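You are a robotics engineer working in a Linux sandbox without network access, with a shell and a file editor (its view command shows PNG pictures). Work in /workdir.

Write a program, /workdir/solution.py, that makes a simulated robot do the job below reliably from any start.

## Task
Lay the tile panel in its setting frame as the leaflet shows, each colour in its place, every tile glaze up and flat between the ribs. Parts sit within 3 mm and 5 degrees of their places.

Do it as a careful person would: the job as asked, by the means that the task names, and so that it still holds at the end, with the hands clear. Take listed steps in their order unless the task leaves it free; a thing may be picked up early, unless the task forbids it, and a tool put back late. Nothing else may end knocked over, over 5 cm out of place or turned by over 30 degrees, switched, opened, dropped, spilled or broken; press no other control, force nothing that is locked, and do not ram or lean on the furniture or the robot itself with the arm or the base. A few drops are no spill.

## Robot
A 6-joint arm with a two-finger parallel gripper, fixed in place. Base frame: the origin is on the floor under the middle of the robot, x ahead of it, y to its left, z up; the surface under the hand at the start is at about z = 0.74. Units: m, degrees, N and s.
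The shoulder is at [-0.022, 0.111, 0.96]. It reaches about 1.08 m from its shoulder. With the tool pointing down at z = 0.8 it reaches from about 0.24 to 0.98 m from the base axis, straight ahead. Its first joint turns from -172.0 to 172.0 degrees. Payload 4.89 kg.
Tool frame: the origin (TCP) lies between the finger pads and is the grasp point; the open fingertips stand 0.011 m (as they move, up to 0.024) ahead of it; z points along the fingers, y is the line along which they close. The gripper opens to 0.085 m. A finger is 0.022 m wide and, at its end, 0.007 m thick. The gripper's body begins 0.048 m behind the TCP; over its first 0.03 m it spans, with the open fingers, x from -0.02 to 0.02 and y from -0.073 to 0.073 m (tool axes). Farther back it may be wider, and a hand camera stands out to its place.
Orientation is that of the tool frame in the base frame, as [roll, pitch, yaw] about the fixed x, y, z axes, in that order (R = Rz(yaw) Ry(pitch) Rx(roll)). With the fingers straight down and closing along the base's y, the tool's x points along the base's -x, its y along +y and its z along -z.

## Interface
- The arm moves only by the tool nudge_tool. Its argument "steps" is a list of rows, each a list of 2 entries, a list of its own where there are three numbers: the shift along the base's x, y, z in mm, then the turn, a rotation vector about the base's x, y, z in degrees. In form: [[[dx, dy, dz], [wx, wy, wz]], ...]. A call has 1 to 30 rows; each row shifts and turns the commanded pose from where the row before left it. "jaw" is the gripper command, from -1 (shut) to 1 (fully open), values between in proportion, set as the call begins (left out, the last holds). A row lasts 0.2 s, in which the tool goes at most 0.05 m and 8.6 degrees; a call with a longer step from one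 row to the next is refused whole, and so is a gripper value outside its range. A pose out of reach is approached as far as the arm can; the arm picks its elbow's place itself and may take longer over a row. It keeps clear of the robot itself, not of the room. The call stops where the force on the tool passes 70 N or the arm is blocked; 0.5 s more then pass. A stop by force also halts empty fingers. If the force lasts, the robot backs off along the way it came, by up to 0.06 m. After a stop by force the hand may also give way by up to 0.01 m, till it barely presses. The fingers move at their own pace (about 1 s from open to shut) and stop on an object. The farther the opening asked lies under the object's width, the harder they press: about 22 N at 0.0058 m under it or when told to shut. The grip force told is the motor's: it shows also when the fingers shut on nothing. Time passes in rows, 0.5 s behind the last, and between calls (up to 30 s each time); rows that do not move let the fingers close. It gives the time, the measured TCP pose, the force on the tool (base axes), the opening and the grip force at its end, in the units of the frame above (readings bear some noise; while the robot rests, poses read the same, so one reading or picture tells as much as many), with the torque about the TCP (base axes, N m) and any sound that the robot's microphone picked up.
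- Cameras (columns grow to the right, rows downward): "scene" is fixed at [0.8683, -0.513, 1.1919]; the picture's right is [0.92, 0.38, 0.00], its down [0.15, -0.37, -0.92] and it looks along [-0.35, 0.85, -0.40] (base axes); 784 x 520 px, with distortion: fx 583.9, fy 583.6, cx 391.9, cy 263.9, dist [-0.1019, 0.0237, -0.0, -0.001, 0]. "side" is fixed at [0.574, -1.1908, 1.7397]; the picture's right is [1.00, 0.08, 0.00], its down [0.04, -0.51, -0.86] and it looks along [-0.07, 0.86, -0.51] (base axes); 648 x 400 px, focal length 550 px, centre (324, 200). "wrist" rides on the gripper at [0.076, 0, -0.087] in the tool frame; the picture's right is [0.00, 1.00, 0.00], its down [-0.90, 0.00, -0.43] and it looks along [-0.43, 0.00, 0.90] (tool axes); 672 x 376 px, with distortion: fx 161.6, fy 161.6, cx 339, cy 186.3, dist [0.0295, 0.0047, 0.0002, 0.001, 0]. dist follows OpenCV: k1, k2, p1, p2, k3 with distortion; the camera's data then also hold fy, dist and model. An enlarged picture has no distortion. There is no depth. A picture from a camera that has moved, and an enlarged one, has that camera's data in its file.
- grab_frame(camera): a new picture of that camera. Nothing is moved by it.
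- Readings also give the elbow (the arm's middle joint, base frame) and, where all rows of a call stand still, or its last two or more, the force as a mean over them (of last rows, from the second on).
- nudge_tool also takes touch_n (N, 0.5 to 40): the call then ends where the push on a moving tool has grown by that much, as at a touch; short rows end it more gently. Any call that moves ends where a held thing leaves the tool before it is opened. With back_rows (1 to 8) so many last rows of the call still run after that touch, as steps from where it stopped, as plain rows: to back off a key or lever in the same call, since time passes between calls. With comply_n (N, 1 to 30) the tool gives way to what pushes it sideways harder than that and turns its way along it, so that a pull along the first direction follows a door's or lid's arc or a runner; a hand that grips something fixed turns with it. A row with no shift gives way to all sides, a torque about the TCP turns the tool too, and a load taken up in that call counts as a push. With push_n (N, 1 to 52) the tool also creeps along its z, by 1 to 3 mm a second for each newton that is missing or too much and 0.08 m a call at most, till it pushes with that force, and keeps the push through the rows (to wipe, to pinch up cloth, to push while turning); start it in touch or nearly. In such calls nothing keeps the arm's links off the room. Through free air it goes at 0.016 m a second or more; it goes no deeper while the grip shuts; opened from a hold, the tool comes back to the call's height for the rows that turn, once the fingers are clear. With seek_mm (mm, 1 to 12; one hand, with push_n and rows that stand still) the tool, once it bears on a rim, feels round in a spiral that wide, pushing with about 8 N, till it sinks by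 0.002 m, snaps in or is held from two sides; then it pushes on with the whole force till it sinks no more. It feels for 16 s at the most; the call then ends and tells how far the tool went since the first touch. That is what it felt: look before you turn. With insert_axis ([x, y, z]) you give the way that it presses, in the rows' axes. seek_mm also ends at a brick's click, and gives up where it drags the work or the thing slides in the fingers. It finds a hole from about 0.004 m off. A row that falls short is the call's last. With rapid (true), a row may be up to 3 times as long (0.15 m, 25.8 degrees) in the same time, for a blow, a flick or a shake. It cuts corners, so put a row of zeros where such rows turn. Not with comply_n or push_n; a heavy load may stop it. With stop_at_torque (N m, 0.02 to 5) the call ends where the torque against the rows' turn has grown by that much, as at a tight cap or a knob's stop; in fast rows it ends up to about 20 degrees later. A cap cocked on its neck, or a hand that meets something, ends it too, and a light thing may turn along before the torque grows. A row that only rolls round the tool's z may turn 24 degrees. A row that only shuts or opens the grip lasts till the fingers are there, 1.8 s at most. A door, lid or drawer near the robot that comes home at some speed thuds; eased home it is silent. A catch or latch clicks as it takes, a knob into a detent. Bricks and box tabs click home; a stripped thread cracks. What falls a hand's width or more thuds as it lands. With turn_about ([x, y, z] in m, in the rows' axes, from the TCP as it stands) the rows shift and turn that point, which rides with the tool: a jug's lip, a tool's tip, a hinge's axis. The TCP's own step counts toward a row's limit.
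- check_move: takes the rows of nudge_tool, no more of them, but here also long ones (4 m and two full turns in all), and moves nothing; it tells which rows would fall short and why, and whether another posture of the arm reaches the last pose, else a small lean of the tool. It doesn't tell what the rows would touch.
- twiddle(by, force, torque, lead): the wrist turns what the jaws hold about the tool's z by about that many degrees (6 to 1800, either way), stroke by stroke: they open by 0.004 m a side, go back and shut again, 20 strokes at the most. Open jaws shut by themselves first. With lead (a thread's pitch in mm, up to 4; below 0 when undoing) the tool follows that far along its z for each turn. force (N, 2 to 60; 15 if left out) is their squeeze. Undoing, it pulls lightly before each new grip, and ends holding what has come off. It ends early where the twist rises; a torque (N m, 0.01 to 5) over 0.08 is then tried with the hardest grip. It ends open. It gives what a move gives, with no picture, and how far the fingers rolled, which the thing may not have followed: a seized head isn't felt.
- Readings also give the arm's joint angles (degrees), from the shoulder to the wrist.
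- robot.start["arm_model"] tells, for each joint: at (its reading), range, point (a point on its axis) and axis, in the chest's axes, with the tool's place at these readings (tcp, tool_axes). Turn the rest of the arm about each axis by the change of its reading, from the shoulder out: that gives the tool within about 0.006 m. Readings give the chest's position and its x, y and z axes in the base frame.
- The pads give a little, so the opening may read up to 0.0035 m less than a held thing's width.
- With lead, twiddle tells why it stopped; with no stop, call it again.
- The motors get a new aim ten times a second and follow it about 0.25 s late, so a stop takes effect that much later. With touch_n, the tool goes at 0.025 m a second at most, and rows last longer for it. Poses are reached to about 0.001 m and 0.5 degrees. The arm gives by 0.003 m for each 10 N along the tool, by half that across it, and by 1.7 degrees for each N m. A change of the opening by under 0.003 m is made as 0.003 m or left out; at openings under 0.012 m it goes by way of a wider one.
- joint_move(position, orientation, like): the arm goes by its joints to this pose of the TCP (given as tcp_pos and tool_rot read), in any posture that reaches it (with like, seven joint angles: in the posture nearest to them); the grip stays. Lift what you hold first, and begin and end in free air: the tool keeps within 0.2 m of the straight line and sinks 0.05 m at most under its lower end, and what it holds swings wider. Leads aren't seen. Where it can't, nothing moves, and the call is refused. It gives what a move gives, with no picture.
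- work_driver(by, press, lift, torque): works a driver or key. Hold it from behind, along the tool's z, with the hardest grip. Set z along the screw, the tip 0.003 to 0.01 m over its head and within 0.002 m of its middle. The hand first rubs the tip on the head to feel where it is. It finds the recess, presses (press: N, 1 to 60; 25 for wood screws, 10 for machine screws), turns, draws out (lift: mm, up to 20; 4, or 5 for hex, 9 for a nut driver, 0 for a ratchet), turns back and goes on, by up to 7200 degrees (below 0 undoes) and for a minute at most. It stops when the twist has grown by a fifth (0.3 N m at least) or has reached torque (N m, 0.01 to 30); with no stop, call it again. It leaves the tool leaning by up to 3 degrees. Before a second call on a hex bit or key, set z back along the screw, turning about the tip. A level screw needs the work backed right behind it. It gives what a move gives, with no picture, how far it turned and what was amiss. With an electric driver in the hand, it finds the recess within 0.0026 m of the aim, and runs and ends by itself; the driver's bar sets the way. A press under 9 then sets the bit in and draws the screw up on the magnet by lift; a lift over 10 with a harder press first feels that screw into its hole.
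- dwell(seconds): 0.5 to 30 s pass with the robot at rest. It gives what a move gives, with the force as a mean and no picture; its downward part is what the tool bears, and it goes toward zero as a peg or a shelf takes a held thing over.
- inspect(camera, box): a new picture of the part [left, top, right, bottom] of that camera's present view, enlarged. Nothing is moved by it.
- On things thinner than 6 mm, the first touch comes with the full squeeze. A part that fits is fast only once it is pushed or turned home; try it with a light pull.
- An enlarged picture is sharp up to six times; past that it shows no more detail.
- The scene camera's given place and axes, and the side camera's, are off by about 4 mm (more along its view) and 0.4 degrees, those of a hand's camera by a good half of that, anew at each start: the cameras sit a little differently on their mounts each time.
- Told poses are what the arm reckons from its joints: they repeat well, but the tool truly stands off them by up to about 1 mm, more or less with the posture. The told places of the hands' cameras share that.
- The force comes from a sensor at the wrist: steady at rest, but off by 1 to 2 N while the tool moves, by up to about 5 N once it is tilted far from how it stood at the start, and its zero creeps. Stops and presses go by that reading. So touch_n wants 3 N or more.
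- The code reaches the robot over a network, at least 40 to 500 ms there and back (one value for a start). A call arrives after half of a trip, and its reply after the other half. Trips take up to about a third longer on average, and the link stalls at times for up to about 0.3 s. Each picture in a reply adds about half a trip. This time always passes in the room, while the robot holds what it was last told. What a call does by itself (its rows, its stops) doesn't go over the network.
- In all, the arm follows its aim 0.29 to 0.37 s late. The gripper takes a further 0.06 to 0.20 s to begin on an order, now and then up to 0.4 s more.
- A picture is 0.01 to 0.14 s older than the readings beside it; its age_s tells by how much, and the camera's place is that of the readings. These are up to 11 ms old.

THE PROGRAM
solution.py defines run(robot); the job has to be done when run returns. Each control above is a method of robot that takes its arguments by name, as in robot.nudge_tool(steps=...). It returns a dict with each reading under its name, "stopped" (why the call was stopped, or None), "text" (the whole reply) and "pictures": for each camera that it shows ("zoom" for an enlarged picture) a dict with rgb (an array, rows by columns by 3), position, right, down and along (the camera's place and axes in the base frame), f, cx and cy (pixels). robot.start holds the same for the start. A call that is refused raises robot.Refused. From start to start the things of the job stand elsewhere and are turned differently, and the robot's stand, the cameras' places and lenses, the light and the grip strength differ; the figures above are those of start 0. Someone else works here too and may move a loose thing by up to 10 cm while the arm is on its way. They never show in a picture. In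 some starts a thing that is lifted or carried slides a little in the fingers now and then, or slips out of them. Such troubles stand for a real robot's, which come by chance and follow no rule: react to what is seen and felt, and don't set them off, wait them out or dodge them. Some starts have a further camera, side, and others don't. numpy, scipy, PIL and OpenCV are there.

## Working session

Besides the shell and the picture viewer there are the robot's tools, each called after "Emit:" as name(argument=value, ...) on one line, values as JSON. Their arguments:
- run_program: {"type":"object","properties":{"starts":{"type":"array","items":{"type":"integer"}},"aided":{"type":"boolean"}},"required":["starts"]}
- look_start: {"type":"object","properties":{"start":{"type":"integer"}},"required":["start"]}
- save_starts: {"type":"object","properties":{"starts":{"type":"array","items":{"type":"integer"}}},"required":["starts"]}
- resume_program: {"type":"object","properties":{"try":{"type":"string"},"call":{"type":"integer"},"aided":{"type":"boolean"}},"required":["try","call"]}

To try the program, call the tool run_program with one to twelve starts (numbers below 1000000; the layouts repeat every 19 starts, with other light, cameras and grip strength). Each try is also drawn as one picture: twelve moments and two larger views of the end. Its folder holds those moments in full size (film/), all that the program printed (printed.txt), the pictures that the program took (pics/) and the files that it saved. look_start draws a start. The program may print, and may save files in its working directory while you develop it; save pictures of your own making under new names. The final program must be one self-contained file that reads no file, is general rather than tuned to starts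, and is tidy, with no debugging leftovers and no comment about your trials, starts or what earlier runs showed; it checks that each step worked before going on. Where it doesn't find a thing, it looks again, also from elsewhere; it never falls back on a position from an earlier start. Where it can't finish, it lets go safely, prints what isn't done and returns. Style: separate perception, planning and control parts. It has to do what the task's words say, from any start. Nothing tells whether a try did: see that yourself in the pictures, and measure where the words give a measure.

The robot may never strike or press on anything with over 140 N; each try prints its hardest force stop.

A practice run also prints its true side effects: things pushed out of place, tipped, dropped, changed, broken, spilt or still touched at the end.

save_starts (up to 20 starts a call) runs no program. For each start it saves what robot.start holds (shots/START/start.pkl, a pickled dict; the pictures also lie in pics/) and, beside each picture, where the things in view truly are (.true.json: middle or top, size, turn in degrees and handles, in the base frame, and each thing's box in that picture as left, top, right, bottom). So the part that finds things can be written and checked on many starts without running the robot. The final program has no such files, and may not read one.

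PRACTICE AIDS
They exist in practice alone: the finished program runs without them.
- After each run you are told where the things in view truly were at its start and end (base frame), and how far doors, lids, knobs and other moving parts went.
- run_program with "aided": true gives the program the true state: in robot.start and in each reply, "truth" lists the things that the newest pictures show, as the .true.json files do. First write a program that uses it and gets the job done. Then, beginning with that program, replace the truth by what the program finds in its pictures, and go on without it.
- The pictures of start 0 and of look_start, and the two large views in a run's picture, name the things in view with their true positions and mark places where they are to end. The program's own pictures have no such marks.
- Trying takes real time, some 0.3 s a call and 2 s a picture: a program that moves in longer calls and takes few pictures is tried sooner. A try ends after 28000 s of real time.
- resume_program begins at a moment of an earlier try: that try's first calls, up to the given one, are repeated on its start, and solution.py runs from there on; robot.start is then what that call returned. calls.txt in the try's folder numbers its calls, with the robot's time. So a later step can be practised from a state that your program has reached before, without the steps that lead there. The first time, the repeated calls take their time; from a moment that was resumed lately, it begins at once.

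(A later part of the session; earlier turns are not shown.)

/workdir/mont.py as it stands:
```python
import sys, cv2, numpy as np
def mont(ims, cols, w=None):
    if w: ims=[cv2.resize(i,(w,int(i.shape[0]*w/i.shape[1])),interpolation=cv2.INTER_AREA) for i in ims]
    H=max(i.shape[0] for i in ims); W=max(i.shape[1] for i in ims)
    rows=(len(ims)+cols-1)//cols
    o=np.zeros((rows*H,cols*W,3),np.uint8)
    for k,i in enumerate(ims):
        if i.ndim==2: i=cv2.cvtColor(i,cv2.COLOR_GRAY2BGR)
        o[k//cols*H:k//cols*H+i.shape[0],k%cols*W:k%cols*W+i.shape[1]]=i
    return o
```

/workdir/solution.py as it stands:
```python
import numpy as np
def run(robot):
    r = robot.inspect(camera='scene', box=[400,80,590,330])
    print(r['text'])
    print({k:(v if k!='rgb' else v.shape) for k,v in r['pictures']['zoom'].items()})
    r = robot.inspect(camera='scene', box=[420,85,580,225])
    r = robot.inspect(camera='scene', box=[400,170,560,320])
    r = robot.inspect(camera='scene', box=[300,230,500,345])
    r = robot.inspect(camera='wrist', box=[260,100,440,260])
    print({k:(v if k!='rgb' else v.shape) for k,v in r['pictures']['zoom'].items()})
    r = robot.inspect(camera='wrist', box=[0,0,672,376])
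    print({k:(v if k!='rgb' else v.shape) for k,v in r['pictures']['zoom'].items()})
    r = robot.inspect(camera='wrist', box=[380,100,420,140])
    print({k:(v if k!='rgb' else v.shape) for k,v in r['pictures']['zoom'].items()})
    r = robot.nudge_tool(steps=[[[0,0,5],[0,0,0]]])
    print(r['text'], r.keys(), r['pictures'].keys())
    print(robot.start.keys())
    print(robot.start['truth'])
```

Emit:
run_program(starts=[0], aided=true)

```text
start 0: the program ran to its end; ended at 2 s after 8 calls; force stops 0; side effects: none; picture: runs/002_start0/film.png
truly, at the start (base frame, m): green long tile middle [0.365, 0.549, 0.754], turned -142.0 degrees; grey long tile middle [0.254, 0.52, 0.754], turned 45.0 degrees; white square tile middle [0.368, 0.688, 0.754], turned 45.0 degrees; green long tile middle [0.713, 0.06, 0.754], turned 45.0 degrees; grey long tile middle [0.76, 0.014, 0.754], turned 45.0 degrees; white square tile middle [0.789, 0.267, 0.754], turned 45.0 degrees; green long tile middle [0.207, 0.566, 0.754], turned 45.0 degrees; grey square tile middle [0.889, 0.161, 0.754], turned 136.0 degrees; white long tile middle [0.16, 0.613, 0.754], turned 45.0 degrees; green long tile middle [0.62, 0.154, 0.754], turned 45.0 degrees; grey long tile middle [0.745, 0.185, 0.754], turned 45.0 degrees; white long tile middle [0.791, 0.138, 0.754], turned 45.0 degrees; grey long tile middle [0.332, 0.598, 0.754], turned 45.0 degrees; white long tile middle [0.3, 0.473, 0.754], turned 45.0 degrees; green square tile middle [0.835, 0.221, 0.754], turned 45.0 degrees; grey long tile middle [0.285, 0.644, 0.754], turned 45.0 degrees
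truly, at the end (base frame, m): green long tile middle [0.365, 0.549, 0.754], turned -142.0 degrees; grey long tile middle [0.254, 0.52, 0.754], turned 45.0 degrees; white square tile middle [0.368, 0.688, 0.754], turned 45.0 degrees; green long tile middle [0.713, 0.06, 0.754], turned 45.0 degrees; grey long tile middle [0.76, 0.014, 0.754], turned 45.0 degrees; white square tile middle [0.789, 0.267, 0.754], turned 45.0 degrees; green long tile middle [0.207, 0.566, 0.754], turned 45.0 degrees; grey square tile middle [0.889, 0.161, 0.754], turned 136.0 degrees; white long tile middle [0.16, 0.613, 0.754], turned 45.0 degrees; green long tile middle [0.62, 0.154, 0.754], turned 45.0 degrees; grey long tile middle [0.745, 0.185, 0.754], turned 45.0 degrees; white long tile middle [0.791, 0.138, 0.754], turned 45.0 degrees; grey long tile middle [0.332, 0.598, 0.754], turned 45.0 degrees; white long tile middle [0.3, 0.473, 0.754], turned 45.0 degrees; green square tile middle [0.835, 0.221, 0.754], turned 45.0 degrees; grey long tile middle [0.285, 0.644, 0.754], turned 45.0 degrees
lock', 'tcp_pos', 'tool_rot', 'wrist_force', 'moment', 'grip_width', 'finger_force', 'joint angles', 'elbow', 'chest position', 'chest axes', 'truth', 'pictures', 'arm_model'])
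[{'name': 'green long tile', 'centre': [0.365, 0.549, 0.754], 'size': [0.08, 0.038, 0.011], 'yaw': -142.0, 'tilt': 0, 'foot_top_z': [0.749, 0.76]}, {'name': 'grey long tile', 'centre': [0.254, 0.52, 0.754], 'size': [0.08, 0.038, 0.011], 'yaw': 45.0, 'tilt': 0, 'foot_top_z': [0.749, 0.76]}, {'name': 'white square tile', 'centre': [0.368, 0.688, 0.754], 'size': [0.038, 0.038, 0.011], 'yaw': 45.0, 'tilt': 0, 'foot_top_z': [0.749, 0.76]}, {'name': 'green long tile', 'centre': [0.713, 0.06, 0.754], 'size': [0.08, 0.038, 0.011], 'yaw': 45.0, 'tilt': 0, 'foot_top_z': [0.749, 0.76]}, {'name': 'grey long tile', 'centre': [0.76, 0.014, 0.754], 'size': [0.08, 0.038, 0.011], 'yaw': 45.0, 'tilt': 0, 'foot_top_z': [0.749, 0.76]}, {'name': 'white square tile', 'centre': [0.789, 0.267, 0.754], 'size': [0.038, 0.038, 0.011], 'yaw': 45.0, 'tilt': 0, 'foot_top_z': [0.749, 0.76]}, {'name': 'green long tile', 'centre': [0.207, 0.566, 0.754], 'size': [0.08, 0.038, 0.011], 'yaw': 45.0, 'tilt': 0, 'foot_top_z': [0.749, 0.76]}, {'name': 'grey square tile', 'centre': [0.889, 0.161, 0.754], 'size': [0.038, 0.038, 0.011], 'yaw': 136.0, 'tilt': 0, 'foot_top_z': [0.749, 0.76]}, {'name': 'white long tile', 'centre': [0.16, 0.613, 0.754], 'size': [0.08, 0.038, 0.011], 'yaw': 45.0, 'tilt': 0, 'foot_top_z': [0.749, 0.76]}, {'name': 'green long tile', 'centre': [0.62, 0.154, 0.754], 'size': [0.08, 0.038, 0.011], 'yaw': 45.0, 'tilt': 0, 'foot_top_z': [0.749, 0.76]}, {'name': 'grey long tile', 'centre': [0.745, 0.185, 0.754], 'size': [0.08, 0.038, 0.011], 'yaw': 45.0, 'tilt': 0, 'foot_top_z': [0.749, 0.76]}, {'name': 'white long tile', 'centre': [0.791, 0.138, 0.754], 'size': [0.08, 0.038, 0.011], 'yaw': 45.0, 'tilt': 0, 'foot_top_z': [0.749, 0.76]}, {'name': 'grey long tile', 'centre': [0.332, 0.598, 0.754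], 'size': [0.08, 0.038, 0.011], 'yaw': 45.0, 'tilt': 0, 'foot_top_z': [0.749, 0.76]}, {'name': 'white long tile', 'centre': [0.3, 0.473, 0.754], 'size': [0.08, 0.038, 0.011], 'yaw': 45.0, 'tilt': 0, 'foot_top_z': [0.749, 0.76]}, {'name': 'green square tile', 'centre': [0.835, 0.221, 0.754], 'size': [0.038, 0.038, 0.011], 'yaw': 45.0, 'tilt': 0, 'foot_top_z': [0.749, 0.76]}, {'name': 'grey long tile', 'centre': [0.285, 0.644, 0.754], 'size': [0.08, 0.038, 0.011], 'yaw': 45.0, 'tilt': 0, 'foot_top_z': [0.749, 0.76]}]
```

```bash
cd /workdir; ls -R runs/002_start0 | head -60; cut -c1-400 runs/002_start0/printed.txt; cat runs/002_start0/calls.txt
```

```text
runs/002_start0:
calls.txt
film
film.png
pics
printed.txt
solution.py

runs/002_start0/film:
00_0s.png
01_0s.png
02_0s.png
03_0s.png
04_0s.png
05_0s.png
06_2s.png
07_2s.png
08_2s.png
09_2s.png
10_2s.png
11_2s.png

runs/002_start0/pics:
000_scene.json
000_scene.png
000_side.json
000_side.png
000_wrist.json
000_wrist.png
001_zoom.json
001_zoom.png
002_zoom.json
002_zoom.png
003_zoom.json
003_zoom.png
004_zoom.json
004_zoom.png
005_zoom.json
005_zoom.png
006_zoom.json
006_zoom.png
007_zoom.json
007_zoom.png
2.04 times; it has an f, cx and cy of its own
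{'position': array([ 0.8683, -0.513 ,  1.1919]), 'right': array([0.9241, 0.3822, 0.    ]), 'down': array([ 0.151 , -0.3652, -0.9186]), 'along': array([-0.351 ,  0.8489, -0.3952]), 'f': 1190.4, 'cx': 176.9, 'cy': 383.7, 'age_s': 0.115, 'rgb': (521, 784, 3)}
{'position': array([0.2795, 0.3858, 1.1276]), 'right': array([-8.0e-04,  1.0e+00,  1.6e-03]), 'down': array([0.9021, 0.    , 0.4315]), 'along': array([ 0.4315,  0.0018, -0.9021]), 'f': 384.4, 'cx': 310.9, 'cy': 203.3, 'age_s': 0.051, 'rgb': (378, 672, 3)}
{'position': array([0.2795, 0.3858, 1.1276]), 'right': array([-8.0e-04,  1.0e+00,  1.6e-03]), 'down': array([0.9021, 0.    , 0.4315]), 'along': array([ 0.4315,  0.0018, -0.9021]), 'f': 169.4, 'cx': 339.0, 'cy': 187.3, 'age_s': 0.032, 'rgb': (378, 672, 3)}
{'position': array([0.2795, 0.3858, 1.1276]), 'right': array([-8.0e-04,  1.0e+00,  1.6e-03]), 'down': array([0.9021, 0.    , 0.4315]), 'along': array([ 0.4315,  0.0018, -0.9021]), 'f': 1542.3, 'cx': -239.4, 'cy': 814.5, 'age_s': 0.046, 'rgb': (378, 672, 3)}
clock: 2.1
tcp_pos: [0.3561, 0.3852, 1.0463]
tool_rot: [-180.0, 0.0, 180.0]
wrist_force: [-0.6, 0.1, 0.2]
moment: [-0.01, -0.08, -0.01]
grip_width: 0.0851
finger_force: 0.1
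joint angles: [36.4, -1.7, 0.0, 106.0, 104.3, 90.0, 36.4]
elbow: [0.045, -0.002, 1.3849]
joints allow a turn about the tool's z of: [130.0, -210.0]
chest position: [0.0001, 0.0001, 0.96]
chest axes: [[1.0, 0.0, 0.0], [0.0, 1.0, 0.0], [0.0, 0.0, 1.0]] dict_keys(['stopped', 'text', 'clock', 'tcp_pos', 'tool_rot', 'wrist_force', 'moment', 'grip_width', 'finger_force', 'joint angles', 'elbow', "joints allow a turn about the tool's z of", 'chest position', 'chest axes', 'truth', 'pictures']) dict_keys([])
dict_keys(['stopped', 'text', 'clock', 'tcp_pos', 'tool_rot', 'wrist_force', 'moment', 'grip_width', 'finger_force', 'joint angles', 'elbow', 'chest position', 'chest axes', 'truth', 'pictures', 'arm_model'])
[{'name': 'green long tile', 'centre': [0.365, 0.549, 0.754], 'size': [0.08, 0.038, 0.011], 'yaw': -142.0, 'tilt': 0, 'foot_top_z': [0.749, 0.76]}, {'name': 'grey long tile', 'centre': [0.254, 0.52, 0.754], 'size': [0.08, 0.038, 0.011], 'yaw': 45.0, 'tilt': 0, 'foot_top_z': [0.749, 0.76]}, {'name': 'white square tile', 'centre': [0.368, 0.688, 0.754], 'size': [0.038, 0.038, 0.011], 'yaw': 45.0, 't
1 0.1 s inspect
2 0.3 s inspect
3 0.4 s inspect
4 0.6 s inspect
5 0.8 s inspect
6 0.9 s inspect
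7 1.1 s inspect
8 2.1 s nudge_tool
```

View /workdir/runs/002_start0/film.png

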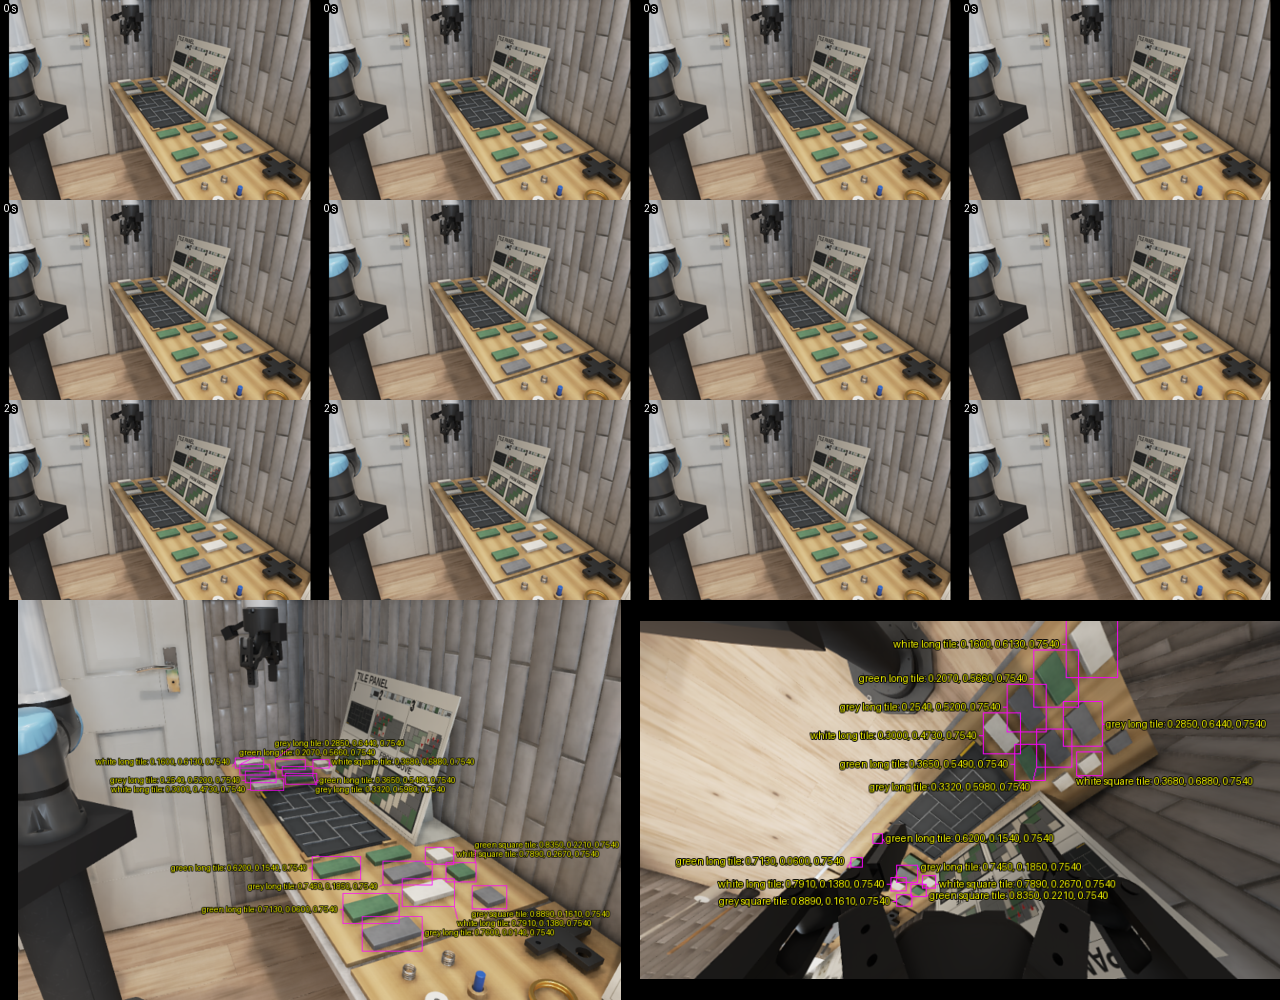

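View /workdir/runs/002_start0/pics/002_zoom.png

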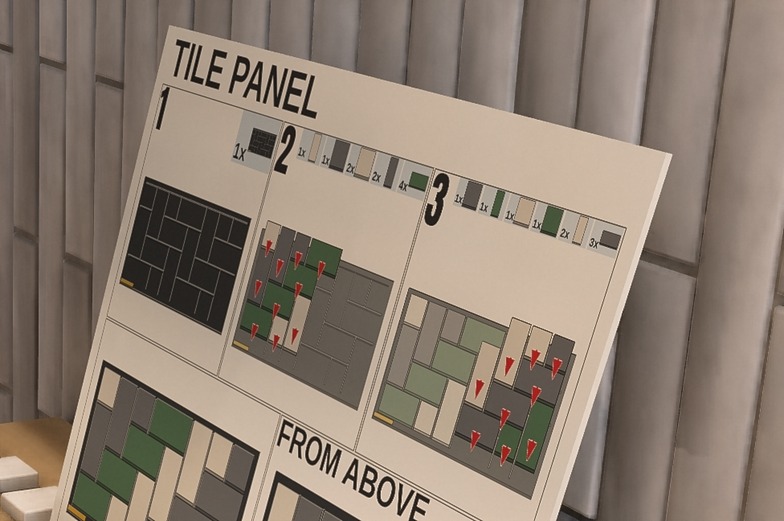

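View /workdir/runs/002_start0/pics/003_zoom.png

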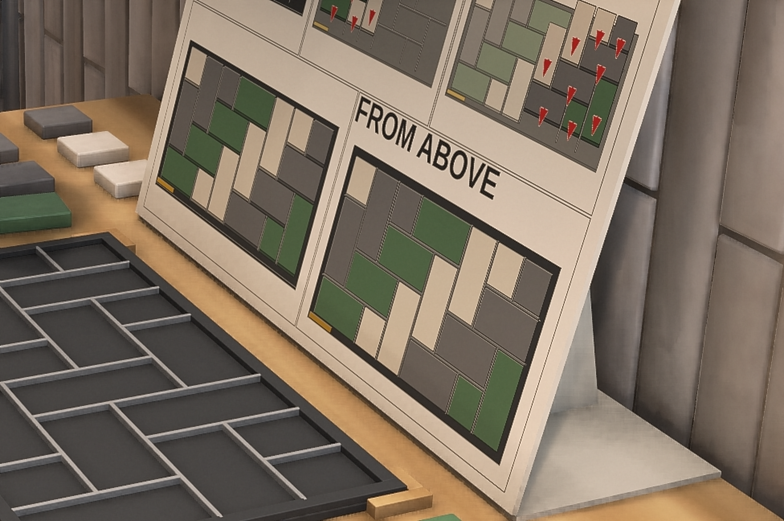

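View /workdir/runs/002_start0/pics/004_zoom.png

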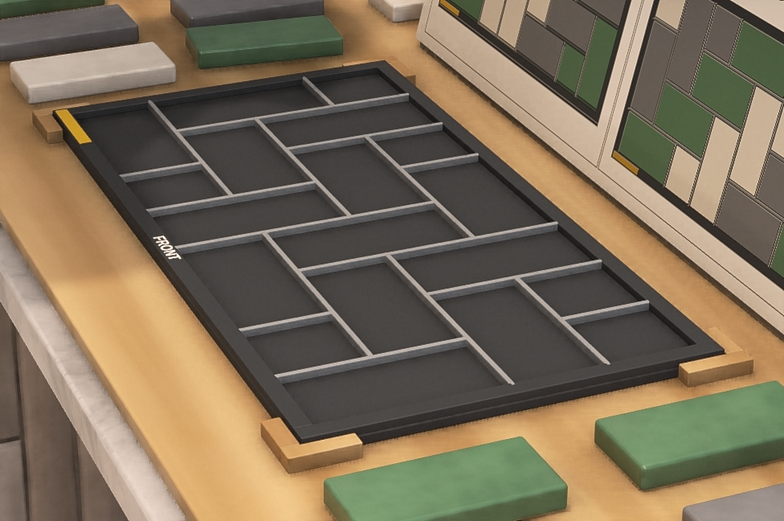

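View /workdir/runs/002_start0/pics/005_zoom.png

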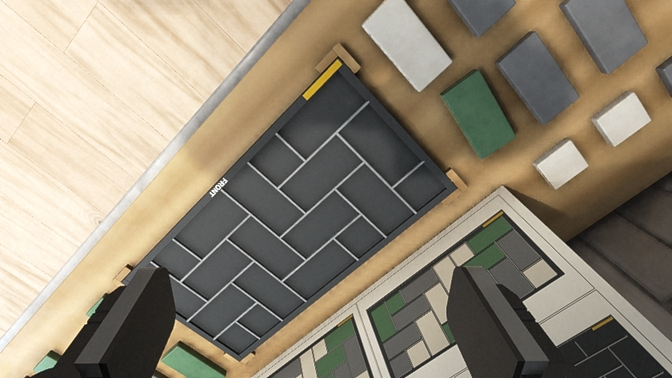

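```bash
cd /workdir; python3 -c "
import pickle, json, glob, numpy as np
np.set_printoptions(precision=3,suppress=True,linewidth=200)
for s in range(19):
    d=pickle.load(open(f'shots/{s}/start.pkl','rb'))
    th={}
    for f in glob.glob(f'shots/{s}/pics/*.true.json'):
        for t in json.load(open(f))['things']:
            th[(t['name'],tuple(t.get('centre',t.get('top',[0]))))]=t
    c=np.array([k[1] for k in th])
    am=d['arm_model']; p0=np.array(am['point'][0])+d['chest position']
    r=np.sort(np.hypot(*(c[:,:2]-p0[:2]).T))
    print(s,d['chest position'],np.array(d['chest axes'][0]),am['point'][0],am['range'][0],r[0].round(2),r[-6:], d['pictures']['scene']['position'], d['pictures']['scene']['f'])
"
python3 -c "
import pickle, json, glob, numpy as np
R=np.array([[1,-1],[1,1]])/2**.5
for s in range(19):
    th=json.load(open(f'/workdir/shots/{s}/pics/000_scene.true.json'))['things']
    c=np.array([t['centre'][:2] for t in th])@R.T
    if s==0: ref=c.copy(); print([(t['name'],(p*1000).round()) for t,p in zip(th,c)])
    off=np.median(c-ref,axis=0)
    print(s,off.round(3),[(i,((c-ref-off)[i]*1000).round().tolist(),th[i]['yaw'],th[i]['tilt']) for i in range(len(th)) if np.abs(c-ref-off)[i].max()>0.003 or abs((th[i]['yaw']-45+45)%90-45)>2])
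"

```

```text
0 [0.0001, 0.0001, 0.96] [1. 0. 0.] [0.06, 0.0, 0.0] [-170.0, 170.0] 0.53 [0.709 0.744 0.754 0.776 0.806 0.844] [ 0.868 -0.513  1.192] 583.9
1 [0.0, -0.0001, 0.9601] [1. 0. 0.] [0.06, 0.0, 0.0] [-170.0, 170.0] 0.68 [0.85  0.872 0.896 0.915 0.94  0.969] [ 0.728 -0.852  1.216] 639.8
2 [0.0, -0.0, 0.96] [1. 0. 0.] [0.06, 0.0, 0.0] [-170.0, 170.0] 0.6 [0.874 0.877 0.914 0.949 0.97  1.008] [ 1.009 -0.888  1.365] 639.8
3 [-0.0, -0.0001, 0.9598] [1. 0. 0.] [0.06, 0.0, 0.0] [-170.0, 170.0] 0.57 [0.777 0.786 0.814 0.843 0.875 0.909] [ 0.958 -0.47   1.277] 553.2
4 [0.0001, 0.0, 0.96] [1. 0. 0.] [0.06, 0.0, 0.0] [-170.0, 170.0] 0.55 [0.834 0.844 0.875 0.889 0.928 0.976] [ 0.939 -0.6    1.239] 579.5
5 [-0.0, -0.0001, 0.9601] [1. 0. 0.] [0.06, 0.0, 0.0] [-170.0, 170.0] 0.53 [0.71  0.742 0.744 0.776 0.806 0.839] [ 0.591 -0.62   1.125] 626.5
6 [0.0, 0.0, 0.96] [1. 0. 0.] [0.06, 0.0, 0.0] [-170.0, 170.0] 0.55 [0.834 0.844 0.876 0.893 0.929 0.995] [ 0.858 -0.667  1.098] 632.4
7 [0.0001, -0.0001, 0.9598] [1. 0. 0.] [0.06, 0.0, 0.0] [-170.0, 170.0] 0.51 [0.763 0.773 0.805 0.824 0.859 0.898] [ 0.881 -0.602  1.2  ] 584.4
8 [-0.0, 0.0, 0.9598] [1. 0. 0.] [0.06, 0.0, 0.0] [-170.0, 170.0] 0.46 [0.791 0.822 0.838 0.84  0.882 0.927] [ 0.795 -1.048  1.444] 639.8
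9 [0.0, -0.0, 0.96] [1. 0. 0.] [0.06, 0.0, 0.0] [-170.0, 170.0] 0.56 [0.805 0.806 0.843 0.859 0.9   0.938] [ 0.685 -0.651  1.066] 609.0
10 [-0.0001, 0.0, 0.9599] [1. 0. 0.] [0.06, 0.0, 0.0] [-170.0, 170.0] 0.51 [0.827 0.852 0.873 0.88  0.92  0.975] [ 1.062 -0.645  1.114] 609.3
11 [-0.0, 0.0001, 0.9601] [1. 0. 0.] [0.06, 0.0, 0.0] [-170.0, 170.0] 0.51 [0.764 0.773 0.805 0.824 0.859 0.918] [ 0.744 -0.615  1.307] 581.2
12 [-0.0, -0.0001, 0.96] [1. 0. 0.] [0.06, 0.0, 0.0] [-170.0, 170.0] 0.6 [0.874 0.877 0.914 0.935 0.97  1.008] [ 0.665 -0.631  1.249] 610.6
13 [0.0, -0.0001, 0.96] [1. 0. 0.] [0.06, 0.0, 0.0] [-170.0, 170.0] 0.66 [0.912 0.916 0.953 0.978 1.008 1.048] [ 0.629 -0.946  1.304] 639.8
14 [0.0, 0.0, 0.96] [1. 0. 0.] [0.06, 0.0, 0.0] [-170.0, 170.0] 0.62 [0.821 0.833 0.856 0.875 0.918 0.951] [ 0.899 -0.914  1.137] 639.8
15 [-0.0001, -0.0, 0.9601] [1. 0. 0.] [0.06, 0.0, 0.0] [-170.0, 170.0] 0.61 [0.821 0.833 0.855 0.888 0.918 0.951] [ 0.955 -0.877  1.184] 639.8
16 [-0.0, 0.0, 0.9602] [1. 0. 0.] [0.06, 0.0, 0.0] [-170.0, 170.0] 0.48 [0.666 0.704 0.708 0.732 0.763 0.779] [ 0.729 -0.57   1.284] 579.9
17 [-0.0001, -0.0001, 0.96] [1. 0. 0.] [0.06, 0.0, 0.0] [-170.0, 170.0] 0.55 [0.834 0.844 0.876 0.902 0.929 0.968] [ 1.028 -0.566  1.208] 578.3
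18 [0.0001, -0.0002, 0.96] [1. 0. 0.] [0.06, 0.0, 0.0] [-170.0, 170.0] 0.61 [0.821 0.833 0.872 0.888 0.918 0.951] [ 0.848 -0.853  1.373] 639.8
[('green long tile', array([-130.,  646.])), ('grey long tile', array([-188.,  547.])), ('white square tile', array([-226.,  747.])), ('green long tile', array([462., 547.])), ('grey long tile', array([528., 547.])), ('white square tile', array([369., 747.])), ('green long tile', array([-254.,  547.])), ('grey square tile', array([515., 742.])), ('white long tile', array([-320.,  547.])), ('green long tile', array([330., 547.])), ('grey long tile', array([396., 658.])), ('white long tile', array([462., 657.])), ('grey long tile', array([-188.,  658.])), ('white long tile', array([-122.,  547.])), ('green square tile', array([434., 747.])), ('grey long tile', array([-254.,  657.]))]
0 [0. 0.] [(0, [0.0, 0.0], -142.0, 0)]
1 [0.   0.15] [(0, [8.0, 11.0], 45.0, 0), (1, [-10.0, -7.0], 39.0, 0), (7, [-16.0, 4.0], 45.0, 0), (10, [-2.0, 9.0], -129.0, 0), (12, [-6.0, -6.0], 54.0, 0)]
2 [0.15 0.1 ] [(0, [8.0, 11.0], 45.0, 0), (5, [-1.0, 17.0], 17.0, 0), (7, [-16.0, 4.0], 45.0, 0)]
3 [0.05 0.05] [(0, [8.0, 11.0], 45.0, 0), (7, [-16.0, 5.0], 45.0, 0), (9, [6.0, 16.0], -73.0, 0)]
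4 [0.151 0.05 ] [(0, [8.0, 11.0], 45.0, 0), (5, [12.0, -12.0], 133.0, 0), (7, [4.0, -2.0], 51.0, 0), (15, [-11.0, 13.0], 104.0, 0)]
5 [0. 0.] [(0, [8.0, 11.0], 45.0, 0), (2, [4.0, -11.0], 36.0, 0), (7, [-16.0, 4.0], 45.0, 0)]
6 [0.151 0.05 ] [(0, [8.0, 11.0], 45.0, 0), (7, [2.0, 23.0], -172.0, 0)]
7 [0.1 0. ] [(0, [8.0, 11.0], 45.0, 0), (7, [-16.0, 5.0], 45.0, 0)]
8 [ 0.2  -0.05] [(0, [8.0, 10.0], 45.0, 0), (7, [-16.0, 5.0], 45.0, 0)]
9 [0.1  0.05] [(0, [7.0, 11.0], 45.0, 0), (5, [-12.0, -3.0], 72.0, 0), (7, [-16.0, 4.0], 45.0, 0)]
10 [0.2   0.001] [(0, [8.0, 11.0], 45.0, 0), (7, [-0.0, 6.0], 91.0, 0), (9, [9.0, -13.0], 72.0, 0)]
11 [0.1 0. ] [(0, [8.0, 10.0], 45.0, 0), (2, [12.0, 1.0], -49.0, 0), (7, [1.0, 16.0], -77.0, 0), (12, [-3.0, -11.0], -118.0, 0)]
12 [0.15 0.1 ] [(0, [8.0, 10.0], 45.0, 0), (3, [1.0, -16.0], 49.0, 0), (7, [-16.0, 4.0], 45.0, 0)]
13 [0.15 0.15] [(0, [8.0, 25.0], 48.0, 0), (7, [-16.0, 4.0], 45.0, 0), (14, [7.0, -9.0], 31.0, 0)]
14 [0.05 0.1 ] [(0, [8.0, 11.0], 45.0, 0), (5, [-8.0, -11.0], 161.0, 0), (7, [-16.0, 5.0], 45.0, 0), (11, [17.0, -10.0], 4.0, 0), (15, [9.0, -11.0], -137.0, 0)]
15 [0.05 0.1 ] [(0, [8.0, 11.0], 45.0, 0), (3, [-20.0, 3.0], 179.0, 0), (7, [-16.0, 5.0], 45.0, 0)]
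16 [ 0.    -0.049] [(0, [8.0, 11.0], 45.0, 0), (7, [-26.0, -12.0], -54.0, 0), (9, [-13.0, -13.0], 49.0, 0)]
17 [0.151 0.05 ] [(0, [8.0, 11.0], 45.0, 0), (5, [6.0, 6.0], -48.0, 0), (7, [-17.0, 4.0], 45.0, 0), (9, [7.0, -18.0], -31.0, 0)]
18 [0.05 0.1 ] [(0, [8.0, 10.0], 45.0, 0), (7, [-16.0, 4.0], 45.0, 0), (9, [-11.0, 9.0], 43.0, 0), (11, [18.0, 8.0], 118.0, 0)]
```

```bash
cd /workdir; cat > dev.py <<'E'
import json, cv2, numpy as np, pickle, glob
from mont import mont
np.set_printoptions(precision=4,suppress=True,linewidth=200)
def load(path):
    path=path.replace('.png','')
    d=json.load(open(path+'.json'))
    for k in ('position','right','down','along'): d[k]=np.array(d[k])
    d['rgb']=cv2.imread(path+'.png')[:,:,::-1].copy()
    return d
def proj(d,P):
    Q=(np.asarray(P)-d['position'])@np.array([d['right'],d['down'],d['along']]).T
    x=Q[...,0]/Q[...,2]; y=Q[...,1]/Q[...,2]
    if 'dist' in d:
        k1,k2,p1,p2,k3=d['dist']; r=x*x+y*y; s=1+k1*r+k2*r*r+k3*r**3
        x,y=x*s+2*p1*x*y+p2*(r+2*x*x),y*s+p1*(r+2*y*y)+2*p2*x*y
    return np.stack([d['f']*x+d['cx'],d.get('fy',d['f'])*y+d['cy']],-1)
def ray(d,p):
    p=np.array(p,float).reshape(-1,1,2)
    K=np.array([[d['f'],0,d['cx']],[0,d.get('fy',d['f']),d['cy']],[0,0,1]])
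    q=cv2.undistortPoints(p,K,np.array(d.get('dist',[0]*5),float)).reshape(-1,2)
    return q[:,:1]*d['right']+q[:,1:]*d['down']+d['along']
def onz(d,p,z):
    r=ray(d,p); return d['position']+r*((z-d['position'][2])/r[:,2])[:,None]
U=np.array([1,-1,0])/2**.5; V=np.array([1,1,0])/2**.5; Z=np.array([0,0,1.])
def uv(P): P=np.asarray(P); return np.stack([P@U,P@V,P[...,2]],-1)
def rect(d,u0,u1,v0,v1,z,res):
    u,v=np.meshgrid(np.arange(u0,u1,res),np.arange(v1,v0,-res))
    p=proj(d,u[...,None]*U+v[...,None]*V+z*Z).astype('f4')
    return cv2.remap(d['rgb'],p[...,0],p[...,1],cv2.INTER_LINEAR)
def save(n,im): cv2.imwrite(n,im[:,:,::-1] if im.ndim==3 else im)
def tri(obs):
    A=np.zeros((3,3)); b=np.zeros(3)
    for d,p in obs:
        r=ray(d,p)[0]; r/=np.linalg.norm(r); M=np.eye(3)-np.outer(r,r); A+=M; b+=M@d['position']
    return np.linalg.solve(A,b)
E
python3 -c "
from dev import *
w=load('runs/002_start0/pics/005_zoom'); s=load('runs/002_start0/pics/004_zoom')
print(uv(onz(w,[[342,57],[456,187],[240,360],[126,277]],0.758)))
print(uv(onz(s,[[55,111],[385,61],[724,352],[301,440]],0.758)))
print('leaflet foot',uv(onz(w,[[503,186]],0.749)))
s3=load('runs/002_start0/pics/003_zoom')
print(uv(onz(s3,[[137,218],[514,517],[720,476]],0.749)))
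sc=load('shots/0/pics/000_scene'); sd=load('shots/0/pics/000_side'); ww=load('shots/0/pics/000_wrist')
print('leaf top',uv(tri([(sc,[440,91]),(sd,[340,104])])))
print('bench',uv(onz(ww,[[546,143],[500,0]],0.749)),uv(onz(sc,[[261,215],[430,472],[690,391]],0.749)))
print('floor',uv(onz(sd,[[275,300]],0)))
save('v/a.png',np.vstack([rect(ww,-.45,.65,.42,.9,.755,.001),rect(sc,-.45,.65,.42,.9,.755,.001)]))
"
```

```text
[[-0.0738  0.5123  0.758 ]
 [-0.0713  0.6899  0.758 ]
 [ 0.2781  0.6923  0.758 ]
 [ 0.2703  0.5105  0.758 ]]
[[-0.0821  0.5218  0.758 ]
 [-0.0842  0.7064  0.758 ]
 [ 0.2768  0.7018  0.758 ]
 [ 0.277   0.5177  0.758 ]]
leaflet foot [[-0.1075  0.7298  0.749 ]]
[[-0.123   0.7427  0.749 ]
 [ 0.3055  0.7418  0.749 ]
 [ 0.3087  0.8554  0.749 ]]
leaf top [-0.099   0.7988  1.049 ]
bench [[-0.3429  0.8451  0.749 ]
 [-0.3617  0.5471  0.749 ]] [[-0.3688  0.4696  0.749 ]
 [ 0.5558  0.4696  0.749 ]
 [ 0.5616  0.844   0.749 ]]
floor [[-0.4197  0.6899 -0.    ]]
```

View /workdir/v/a.png

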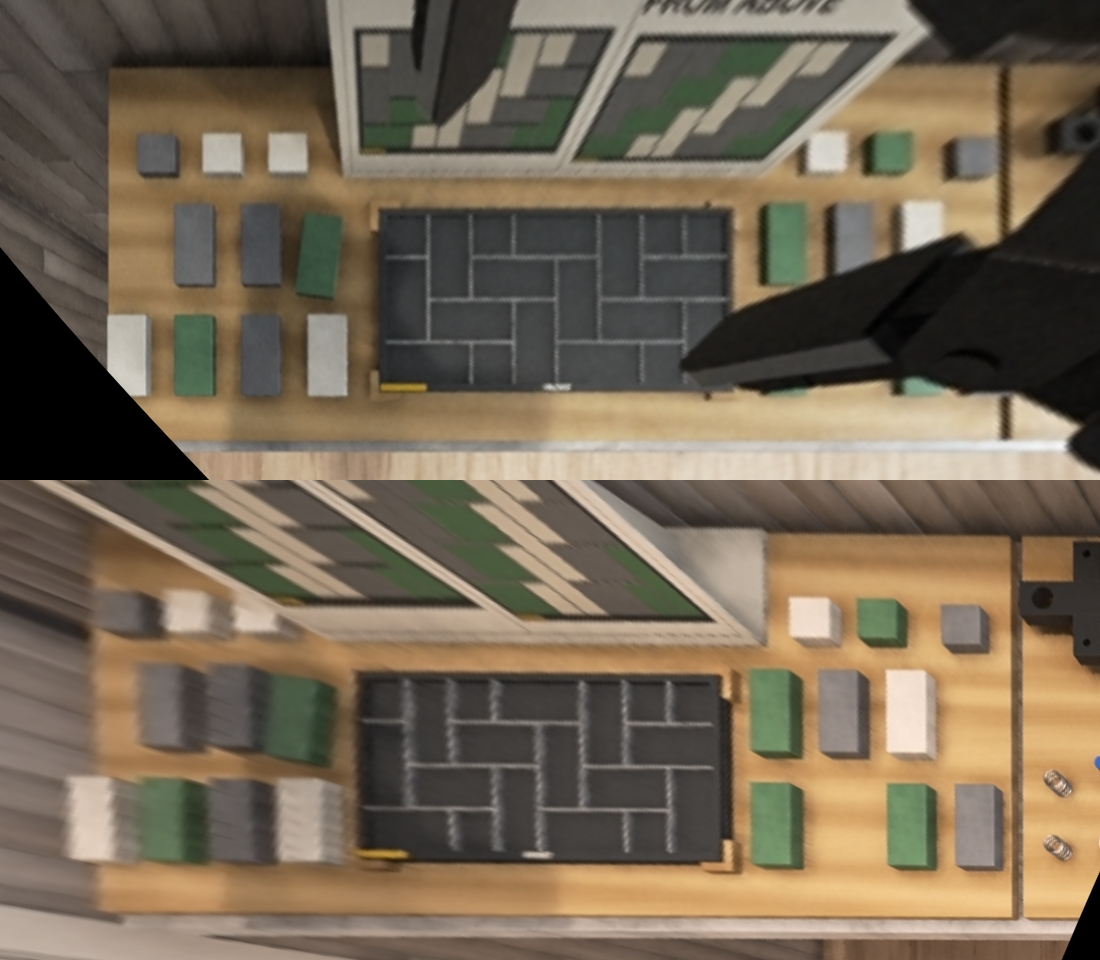

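```bash
cd /workdir; cat > xlib.py <<'E'
import numpy as np, json, pickle
from scipy.spatial.transform import Rotation as Rot
np.set_printoptions(precision=4,suppress=True,linewidth=200)
U=np.array([1,-1,0])/2**.5; V=np.array([1,1,0])/2**.5; Z=np.array([0,0,1.])
def P(u,v,z): return u*U+v*V+z*Z
def uv(p): p=np.asarray(p); return np.array([p@U,p@V,p[2]])
def down(psi,tilt=0):
    c,s=np.cos(np.radians(psi)),np.sin(np.radians(psi))
    x=np.array([c,s,0]); z=np.array([0,0,-1.]); R=np.c_[x,np.cross(z,x),z]
    return R@Rot.from_euler('y',tilt,degrees=True).as_matrix()
class A:
    def __init__(s,robot): s.r=robot; s.take(robot.start); s.log=[]
    def take(s,r):
        s.last=r; s.p=np.array(r['tcp_pos']); s.R=Rot.from_euler('xyz',r['tool_rot'],degrees=True).as_matrix(); return r
    def go(s,p,R=None,step=.04,rest=0,**k):
        R=s.R if R is None else R
        d=np.array(p)-s.p; w=Rot.from_matrix(R@s.R.T).as_rotvec(degrees=True)
        n=int(max(1,np.ceil(np.linalg.norm(d)/step),np.ceil(np.linalg.norm(w)/8)))
        return s.take(s.r.nudge_tool(steps=[[(d/n*1000).tolist(),(w/n).tolist()]]*n+[[[0,0,0],[0,0,0]]]*rest,**k))
    def rel(s,d,n=1,**k):
        return s.take(s.r.nudge_tool(steps=[[(np.array(d)/n).tolist(),[0,0,0]]]*n,**k))
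    def jaw(s,w,n=5):
        return s.take(s.r.nudge_tool(steps=[[[0,0,0],[0,0,0]]]*n,jaw=float(np.clip(w/.085*2-1,-1,1))))
    def zoom(s,box,cam='wrist'):
        r=s.r.inspect(camera=cam,box=box); s.log.append({k:v for k,v in r.items() if k not in('pictures','text')}); return r
    def show(s,t=''):
        r=s.last; print(t,'uv',uv(s.p),r['tool_rot'],'F',r['wrist_force'],'w',r['grip_width'],r['finger_force'],r['stopped'],'t',r['clock'])
E
cat xlib.py > solution.py; cat >> solution.py <<'E'
def run(robot):
    a=A(robot)
    a.go(P(.104,.56,1.0),down(225)); a.show('over'); a.zoom([0,0,672,376]); a.zoom([180,60,500,240])
    a.go(P(.104,.60,.88),down(225)); a.show('over'); a.zoom([150,60,530,270])
    a.zoom([283,140,395,203])
    for w in (.06,.05,.038):
        a.jaw(w); a.show('jaw'); a.zoom([255,160,423,254])
    a.go(P(.104,.60,.80),down(225)); a.show('low'); a.zoom([255,130,423,224])
    for i in range(4):
        a.rel([.3,0,0]); print(a.p)
    for i in range(3):
        a.rel([0,0,0]); print(a.p)
    for i in range(3):
        a.rel([0,0,-.3]); print(a.p)
    def touch(name,u,v,psi=225):
        a.go(P(u,v,.80),down(psi)); a.show(name)
        a.rel([0,0,-45],15,touch_n=4); a.show(' touch')
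        a.take(robot.dwell(seconds=.5)); a.show(' dwell')
        for i in range(3):
            a.rel([0,0,.5]); a.take(robot.dwell(seconds=.5)); a.show('  up')
        a.rel([0,0,25])
    touch('bench38',.104,.485)
    a.jaw(0)
    touch('bench0',.104,.485)
    touch('floor',.125,.622)
    touch('rib',.104,.60)
    touch('rim',.04,.505)
    touch('tile',.33,.547)
    a.jaw(.085)
    a.go(P(.25,.60,.88),down(135)); a.zoom([150,60,530,270]); a.zoom([0,0,672,376])
    a.go(P(-.2,.60,.95),down(225)); a.zoom([0,0,672,376]);a.zoom([180,60,500,240])
    a.go(P(-.2,.50,.95),down(225,-25)); a.zoom([0,0,672,376])
    a.go(P(-.1,.45,1.05),down(225,-25)); a.zoom([0,0,672,376])
    pickle.dump(a.log,open('log.pkl','wb'))
    import os; print(os.getcwd(), os.path.exists('/workdir/xlib.py'))
E
```

```text
(no output)
```

Emit:
run_program(starts=[0])

```text
start 0: the program ran to its end; ended at 109 s after 96 calls; force stops 0; side effects: none; picture: runs/003_start0/film.png
truly, at the start (base frame, m): green long tile middle [0.365, 0.549, 0.754], turned -142.0 degrees; grey long tile middle [0.254, 0.52, 0.754], turned 45.0 degrees; white square tile middle [0.368, 0.688, 0.754], turned 45.0 degrees; green long tile middle [0.713, 0.06, 0.754], turned 45.0 degrees; grey long tile middle [0.76, 0.014, 0.754], turned 45.0 degrees; white square tile middle [0.789, 0.267, 0.754], turned 45.0 degrees; green long tile middle [0.207, 0.566, 0.754], turned 45.0 degrees; grey square tile middle [0.889, 0.161, 0.754], turned 136.0 degrees; white long tile middle [0.16, 0.613, 0.754], turned 45.0 degrees; green long tile middle [0.62, 0.154, 0.754], turned 45.0 degrees; grey long tile middle [0.745, 0.185, 0.754], turned 45.0 degrees; white long tile middle [0.791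, 0.138, 0.754], turned 45.0 degrees; grey long tile middle [0.332, 0.598, 0.754], turned 45.0 degrees; white long tile middle [0.3, 0.473, 0.754], turned 45.0 degrees; green square tile middle [0.835, 0.221, 0.754], turned 45.0 degrees; grey long tile middle [0.285, 0.644, 0.754], turned 45.0 degrees
truly, at the end (base frame, m): green long tile middle [0.365, 0.549, 0.754], turned -142.0 degrees; grey long tile middle [0.254, 0.52, 0.754], turned 45.0 degrees; white square tile middle [0.368, 0.688, 0.754], turned 45.0 degrees; green long tile middle [0.713, 0.06, 0.754], turned 45.0 degrees; grey long tile middle [0.76, 0.014, 0.754], turned 45.0 degrees; white square tile middle [0.789, 0.267, 0.754], turned 45.0 degrees; green long tile middle [0.207, 0.566, 0.754], turned 45.0 degrees; grey square tile middle [0.889, 0.161, 0.754], turned 136.0 degrees; white long tile middle [0.16, 0.613, 0.754], turned 45.0 degrees; green long tile middle [0.62, 0.154, 0.754], turned 45.0 degrees; grey long tile middle [0.745, 0.185, 0.754], turned 45.0 degrees; white long tile middle [0.791, 0.138, 0.754], turned 45.0 degrees; grey long tile middle [0.332, 0.598, 0.754], turned 45.0 degrees; white long tile middle [0.3, 0.473, 0.754], turned 45.0 degrees; green square tile middle [0.835, 0.221, 0.754], turned 45.0 degrees; grey long tile middle [0.285, 0.644, 0.754], turned 45.0 degrees
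 F [-0.5, 0.4, 0.7] w 0.0 16.2 None t 53.1
  up uv [0.1251 0.6219 0.7778] [-180.0, 0.0, -135.3] F [-0.4, 0.5, 0.8] w 0.0 16.9 None t 55.1
  up uv [0.125  0.622  0.7788] [-180.0, 0.0, -135.3] F [-0.4, 0.3, 0.6] w 0.0 16.8 None t 57.1
  up uv [0.125  0.622  0.7788] [-180.0, 0.0, -135.3] F [-0.7, 0.3, 0.8] w 0.0 16.6 None t 59.2
rib uv [0.1045 0.5993 0.8   ] [180.0, 0.1, -134.8] F [-0.1, -0.4, 0.1] w 0.0 16.3 None t 61.0
 touch uv [0.1039 0.6003 0.7819] [179.9, 0.0, -134.8] F [0.1, 0.2, 0.9] w 0.0 16.6 stopped in row 8: the force on the tool changed by as much as was asked; the commanded pose now lies on the row's line, as far along as the tool got t 63.3
 dwell uv [0.1039 0.6003 0.7819] [180.0, 0.0, -134.8] F [0.0, 0.2, 0.6] w 0.0 16.4 None t 64.4
  up uv [0.1039 0.6003 0.7819] [180.0, 0.1, -134.8] F [-0.2, 0.1, 0.6] w 0.0 16.9 None t 66.4
  up uv [0.104  0.6001 0.7829] [180.0, 0.1, -134.8] F [0.0, 0.3, 0.3] w 0.0 16.5 None t 68.4
  up uv [0.104  0.6001 0.7829] [180.0, 0.1, -134.8] F [-0.2, 0.2, 0.2] w 0.0 17.2 None t 70.5
rim uv [0.0407 0.5042 0.7998] [-179.9, 0.2, -134.8] F [0.1, 0.8, 0.0] w 0.0 16.8 None t 72.7
 touch uv [0.0406 0.5046 0.7819] [179.9, 0.0, -134.8] F [-0.4, 0.2, 1.1] w 0.0 13.6 stopped in row 8: the force on the tool changed by as much as was asked; the commanded pose now lies on the row's line, as far along as the tool got t 74.9
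 dwell uv [0.0407 0.5047 0.7819] [180.0, 0.1, -134.8] F [-0.3, 0.1, 0.4] w 0.0 15.9 None t 76.0
  up uv [0.0407 0.5047 0.7819] [180.0, 0.1, -134.8] F [-0.5, 0.0, 0.6] w 0.0 16.4 None t 78.0
  up uv [0.041  0.5046 0.7828] [180.0, 0.1, -134.8] F [-0.1, 0.3, 0.3] w 0.0 16.4 None t 80.0
  up uv [0.041  0.5046 0.7828] [180.0, 0.1, -134.8] F [-0.4, 0.1, 0.3] w 0.0 17.0 None t 82.2
tile uv [0.3301 0.5471 0.8003] [179.9, -0.2, -135.3] F [-0.2, 0.1, 0.0] w 0.0 17.0 None t 85.4
 touch uv [0.3298 0.5474 0.7838] [-179.9, -0.2, -135.3] F [-0.5, 0.2, 1.0] w 0.0 16.6 stopped in row 8: the force on the tool changed by as much as was asked; the commanded pose now lies on the row's line, as far along as the tool got t 87.5
 dwell uv [0.3298 0.5474 0.7838] [-179.9, -0.2, -135.3] F [-0.2, 0.2, 0.7] w 0.0 16.9 None t 88.6
  up uv [0.3299 0.5475 0.7838] [-179.9, -0.2, -135.3] F [-0.4, 0.2, 0.5] w 0.0 16.2 None t 90.6
  up uv [0.3299 0.5472 0.7848] [-179.9, -0.2, -135.3] F [0.0, 0.1, 0.5] w 0.0 17.0 None t 92.7
  up uv [0.3299 0.5472 0.7848] [-179.9, -0.2, -135.3] F [-0.5, 0.3, 0.4] w 0.0 16.5 None t 94.7
/workdir/runs/003_start0 True
```

```bash
cd /workdir; head -42 runs/003_start0/printed.txt | cut -c1-150; python3 -c "
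from dev import *
fs=sorted(glob.glob('runs/003_start0/pics/*zoom.png')); print(len(fs))
cv2.imwrite('v/a.jpg',mont([cv2.imread(f) for f in fs[:8]],2)); cv2.imwrite('v/b.jpg',mont([cv2.imread(f) for f in fs[8:]],2))"
```

```text
over uv [0.1045 0.5597 0.9995] [179.7, -0.2, -135.2] F [-0.6, -0.1, 0.4] w 0.0851 0.0 None t 1.9
over uv [0.1034 0.6006 0.8804] [180.0, 0.2, -134.8] F [-0.3, 0.1, 0.6] w 0.0851 0.1 None t 3.7
jaw uv [0.1032 0.6007 0.8803] [-179.5, 0.1, -134.8] F [-0.5, 0.2, 0.5] w 0.0605 0.0 None t 6.4
jaw uv [0.1032 0.6007 0.8803] [-179.5, 0.1, -134.8] F [-0.6, 0.3, 0.4] w 0.0499 0.0 None t 8.6
jaw uv [0.1032 0.6007 0.8803] [-179.5, 0.1, -134.8] F [-0.6, 0.0, 0.7] w 0.038 0.0 None t 10.9
low uv [0.1044 0.5998 0.7997] [179.9, 0.1, -134.8] F [0.0, 0.0, 0.5] w 0.038 0.0 None t 12.3
[0.4978 0.3503 0.8001]
[0.4978 0.3502 0.8001]
[0.499  0.3498 0.8   ]
[0.499  0.3498 0.8001]
[0.499  0.3498 0.8001]
[0.499  0.3498 0.8001]
[0.499  0.3498 0.8001]
[0.499  0.3498 0.8001]
[0.4989 0.3495 0.7991]
[0.4989 0.3495 0.7992]
bench38 uv [0.104  0.4854 0.8002] [179.7, 0.2, -135.3] F [-0.2, 0.4, 0.1] w 0.038 0.1 None t 22.8
 touch uv [0.1037 0.485  0.7717] [179.8, -0.1, -135.3] F [-1.0, 0.2, 2.1] w 0.038 0.1 stopped in row 12: the force on the tool changed by as much as w
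 dwell uv [0.1037 0.485  0.7717] [179.7, -0.1, -135.3] F [-0.8, 0.4, 1.1] w 0.038 0.0 None t 26.9
  up uv [0.1038 0.4851 0.7717] [179.7, -0.1, -135.3] F [-0.7, 0.3, 0.9] w 0.038 0.1 None t 28.9
  up uv [0.1036 0.4849 0.7729] [179.7, -0.1, -135.3] F [-0.1, 0.5, 0.2] w 0.038 0.1 None t 30.9
  up uv [0.1037 0.4849 0.7729] [179.7, -0.1, -135.3] F [-0.4, 0.3, 0.2] w 0.038 0.0 None t 32.9
bench0 uv [0.1039 0.4853 0.7996] [-179.8, -0.2, -134.7] F [-0.3, 0.3, 0.1] w 0.0 17.2 None t 37.0
 touch uv [0.1038 0.4851 0.7731] [-179.8, -0.2, -134.8] F [-0.8, -0.2, 1.8] w 0.0 11.9 stopped in row 11: the force on the tool changed by as much as 
 dwell uv [0.1038 0.4851 0.7731] [-179.8, -0.2, -134.8] F [-0.3, 0.0, 0.8] w 0.0 16.7 None t 41.0
  up uv [0.1039 0.4851 0.7731] [-179.8, -0.2, -134.8] F [-0.5, -0.3, 0.7] w 0.0 17.1 None t 43.0
  up uv [0.1036 0.485  0.7738] [-179.8, -0.2, -134.8] F [-0.2, 0.2, 0.1] w 0.0 16.4 None t 45.0
  up uv [0.1036 0.485  0.7738] [-179.8, -0.2, -134.8] F [-0.2, 0.1, 0.2] w 0.0 16.7 None t 47.0
floor uv [0.1246 0.6215 0.7998] [179.9, -0.1, -135.3] F [-0.5, 0.3, 0.6] w 0.0 16.4 None t 49.5
 touch uv [0.1251 0.6219 0.7778] [-180.0, 0.0, -135.3] F [-0.8, 0.1, 1.0] w 0.0 16.7 stopped in row 10: the force on the tool changed by as much as wa
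 dwell uv [0.1251 0.6219 0.7778] [-180.0, 0.0, -135.3] F [-0.5, 0.4, 0.7] w 0.0 16.2 None t 53.1
  up uv [0.1251 0.6219 0.7778] [-180.0, 0.0, -135.3] F [-0.4, 0.5, 0.8] w 0.0 16.9 None t 55.1
  up uv [0.125  0.622  0.7788] [-180.0, 0.0, -135.3] F [-0.4, 0.3, 0.6] w 0.0 16.8 None t 57.1
  up uv [0.125  0.622  0.7788] [-180.0, 0.0, -135.3] F [-0.7, 0.3, 0.8] w 0.0 16.6 None t 59.2
rib uv [0.1045 0.5993 0.8   ] [180.0, 0.1, -134.8] F [-0.1, -0.4, 0.1] w 0.0 16.3 None t 61.0
 touch uv [0.1039 0.6003 0.7819] [179.9, 0.0, -134.8] F [0.1, 0.2, 0.9] w 0.0 16.6 stopped in row 8: the force on the tool changed by as much as was a
 dwell uv [0.1039 0.6003 0.7819] [180.0, 0.0, -134.8] F [0.0, 0.2, 0.6] w 0.0 16.4 None t 64.4
  up uv [0.1039 0.6003 0.7819] [180.0, 0.1, -134.8] F [-0.2, 0.1, 0.6] w 0.0 16.9 None t 66.4
  up uv [0.104  0.6001 0.7829] [180.0, 0.1, -134.8] F [0.0, 0.3, 0.3] w 0.0 16.5 None t 68.4
  up uv [0.104  0.6001 0.7829] [180.0, 0.1, -134.8] F [-0.2, 0.2, 0.2] w 0.0 17.2 None t 70.5
rim uv [0.0407 0.5042 0.7998] [-179.9, 0.2, -134.8] F [0.1, 0.8, 0.0] w 0.0 16.8 None t 72.7
 touch uv [0.0406 0.5046 0.7819] [179.9, 0.0, -134.8] F [-0.4, 0.2, 1.1] w 0.0 13.6 stopped in row 8: the force on the tool changed by as much as was 
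14
```

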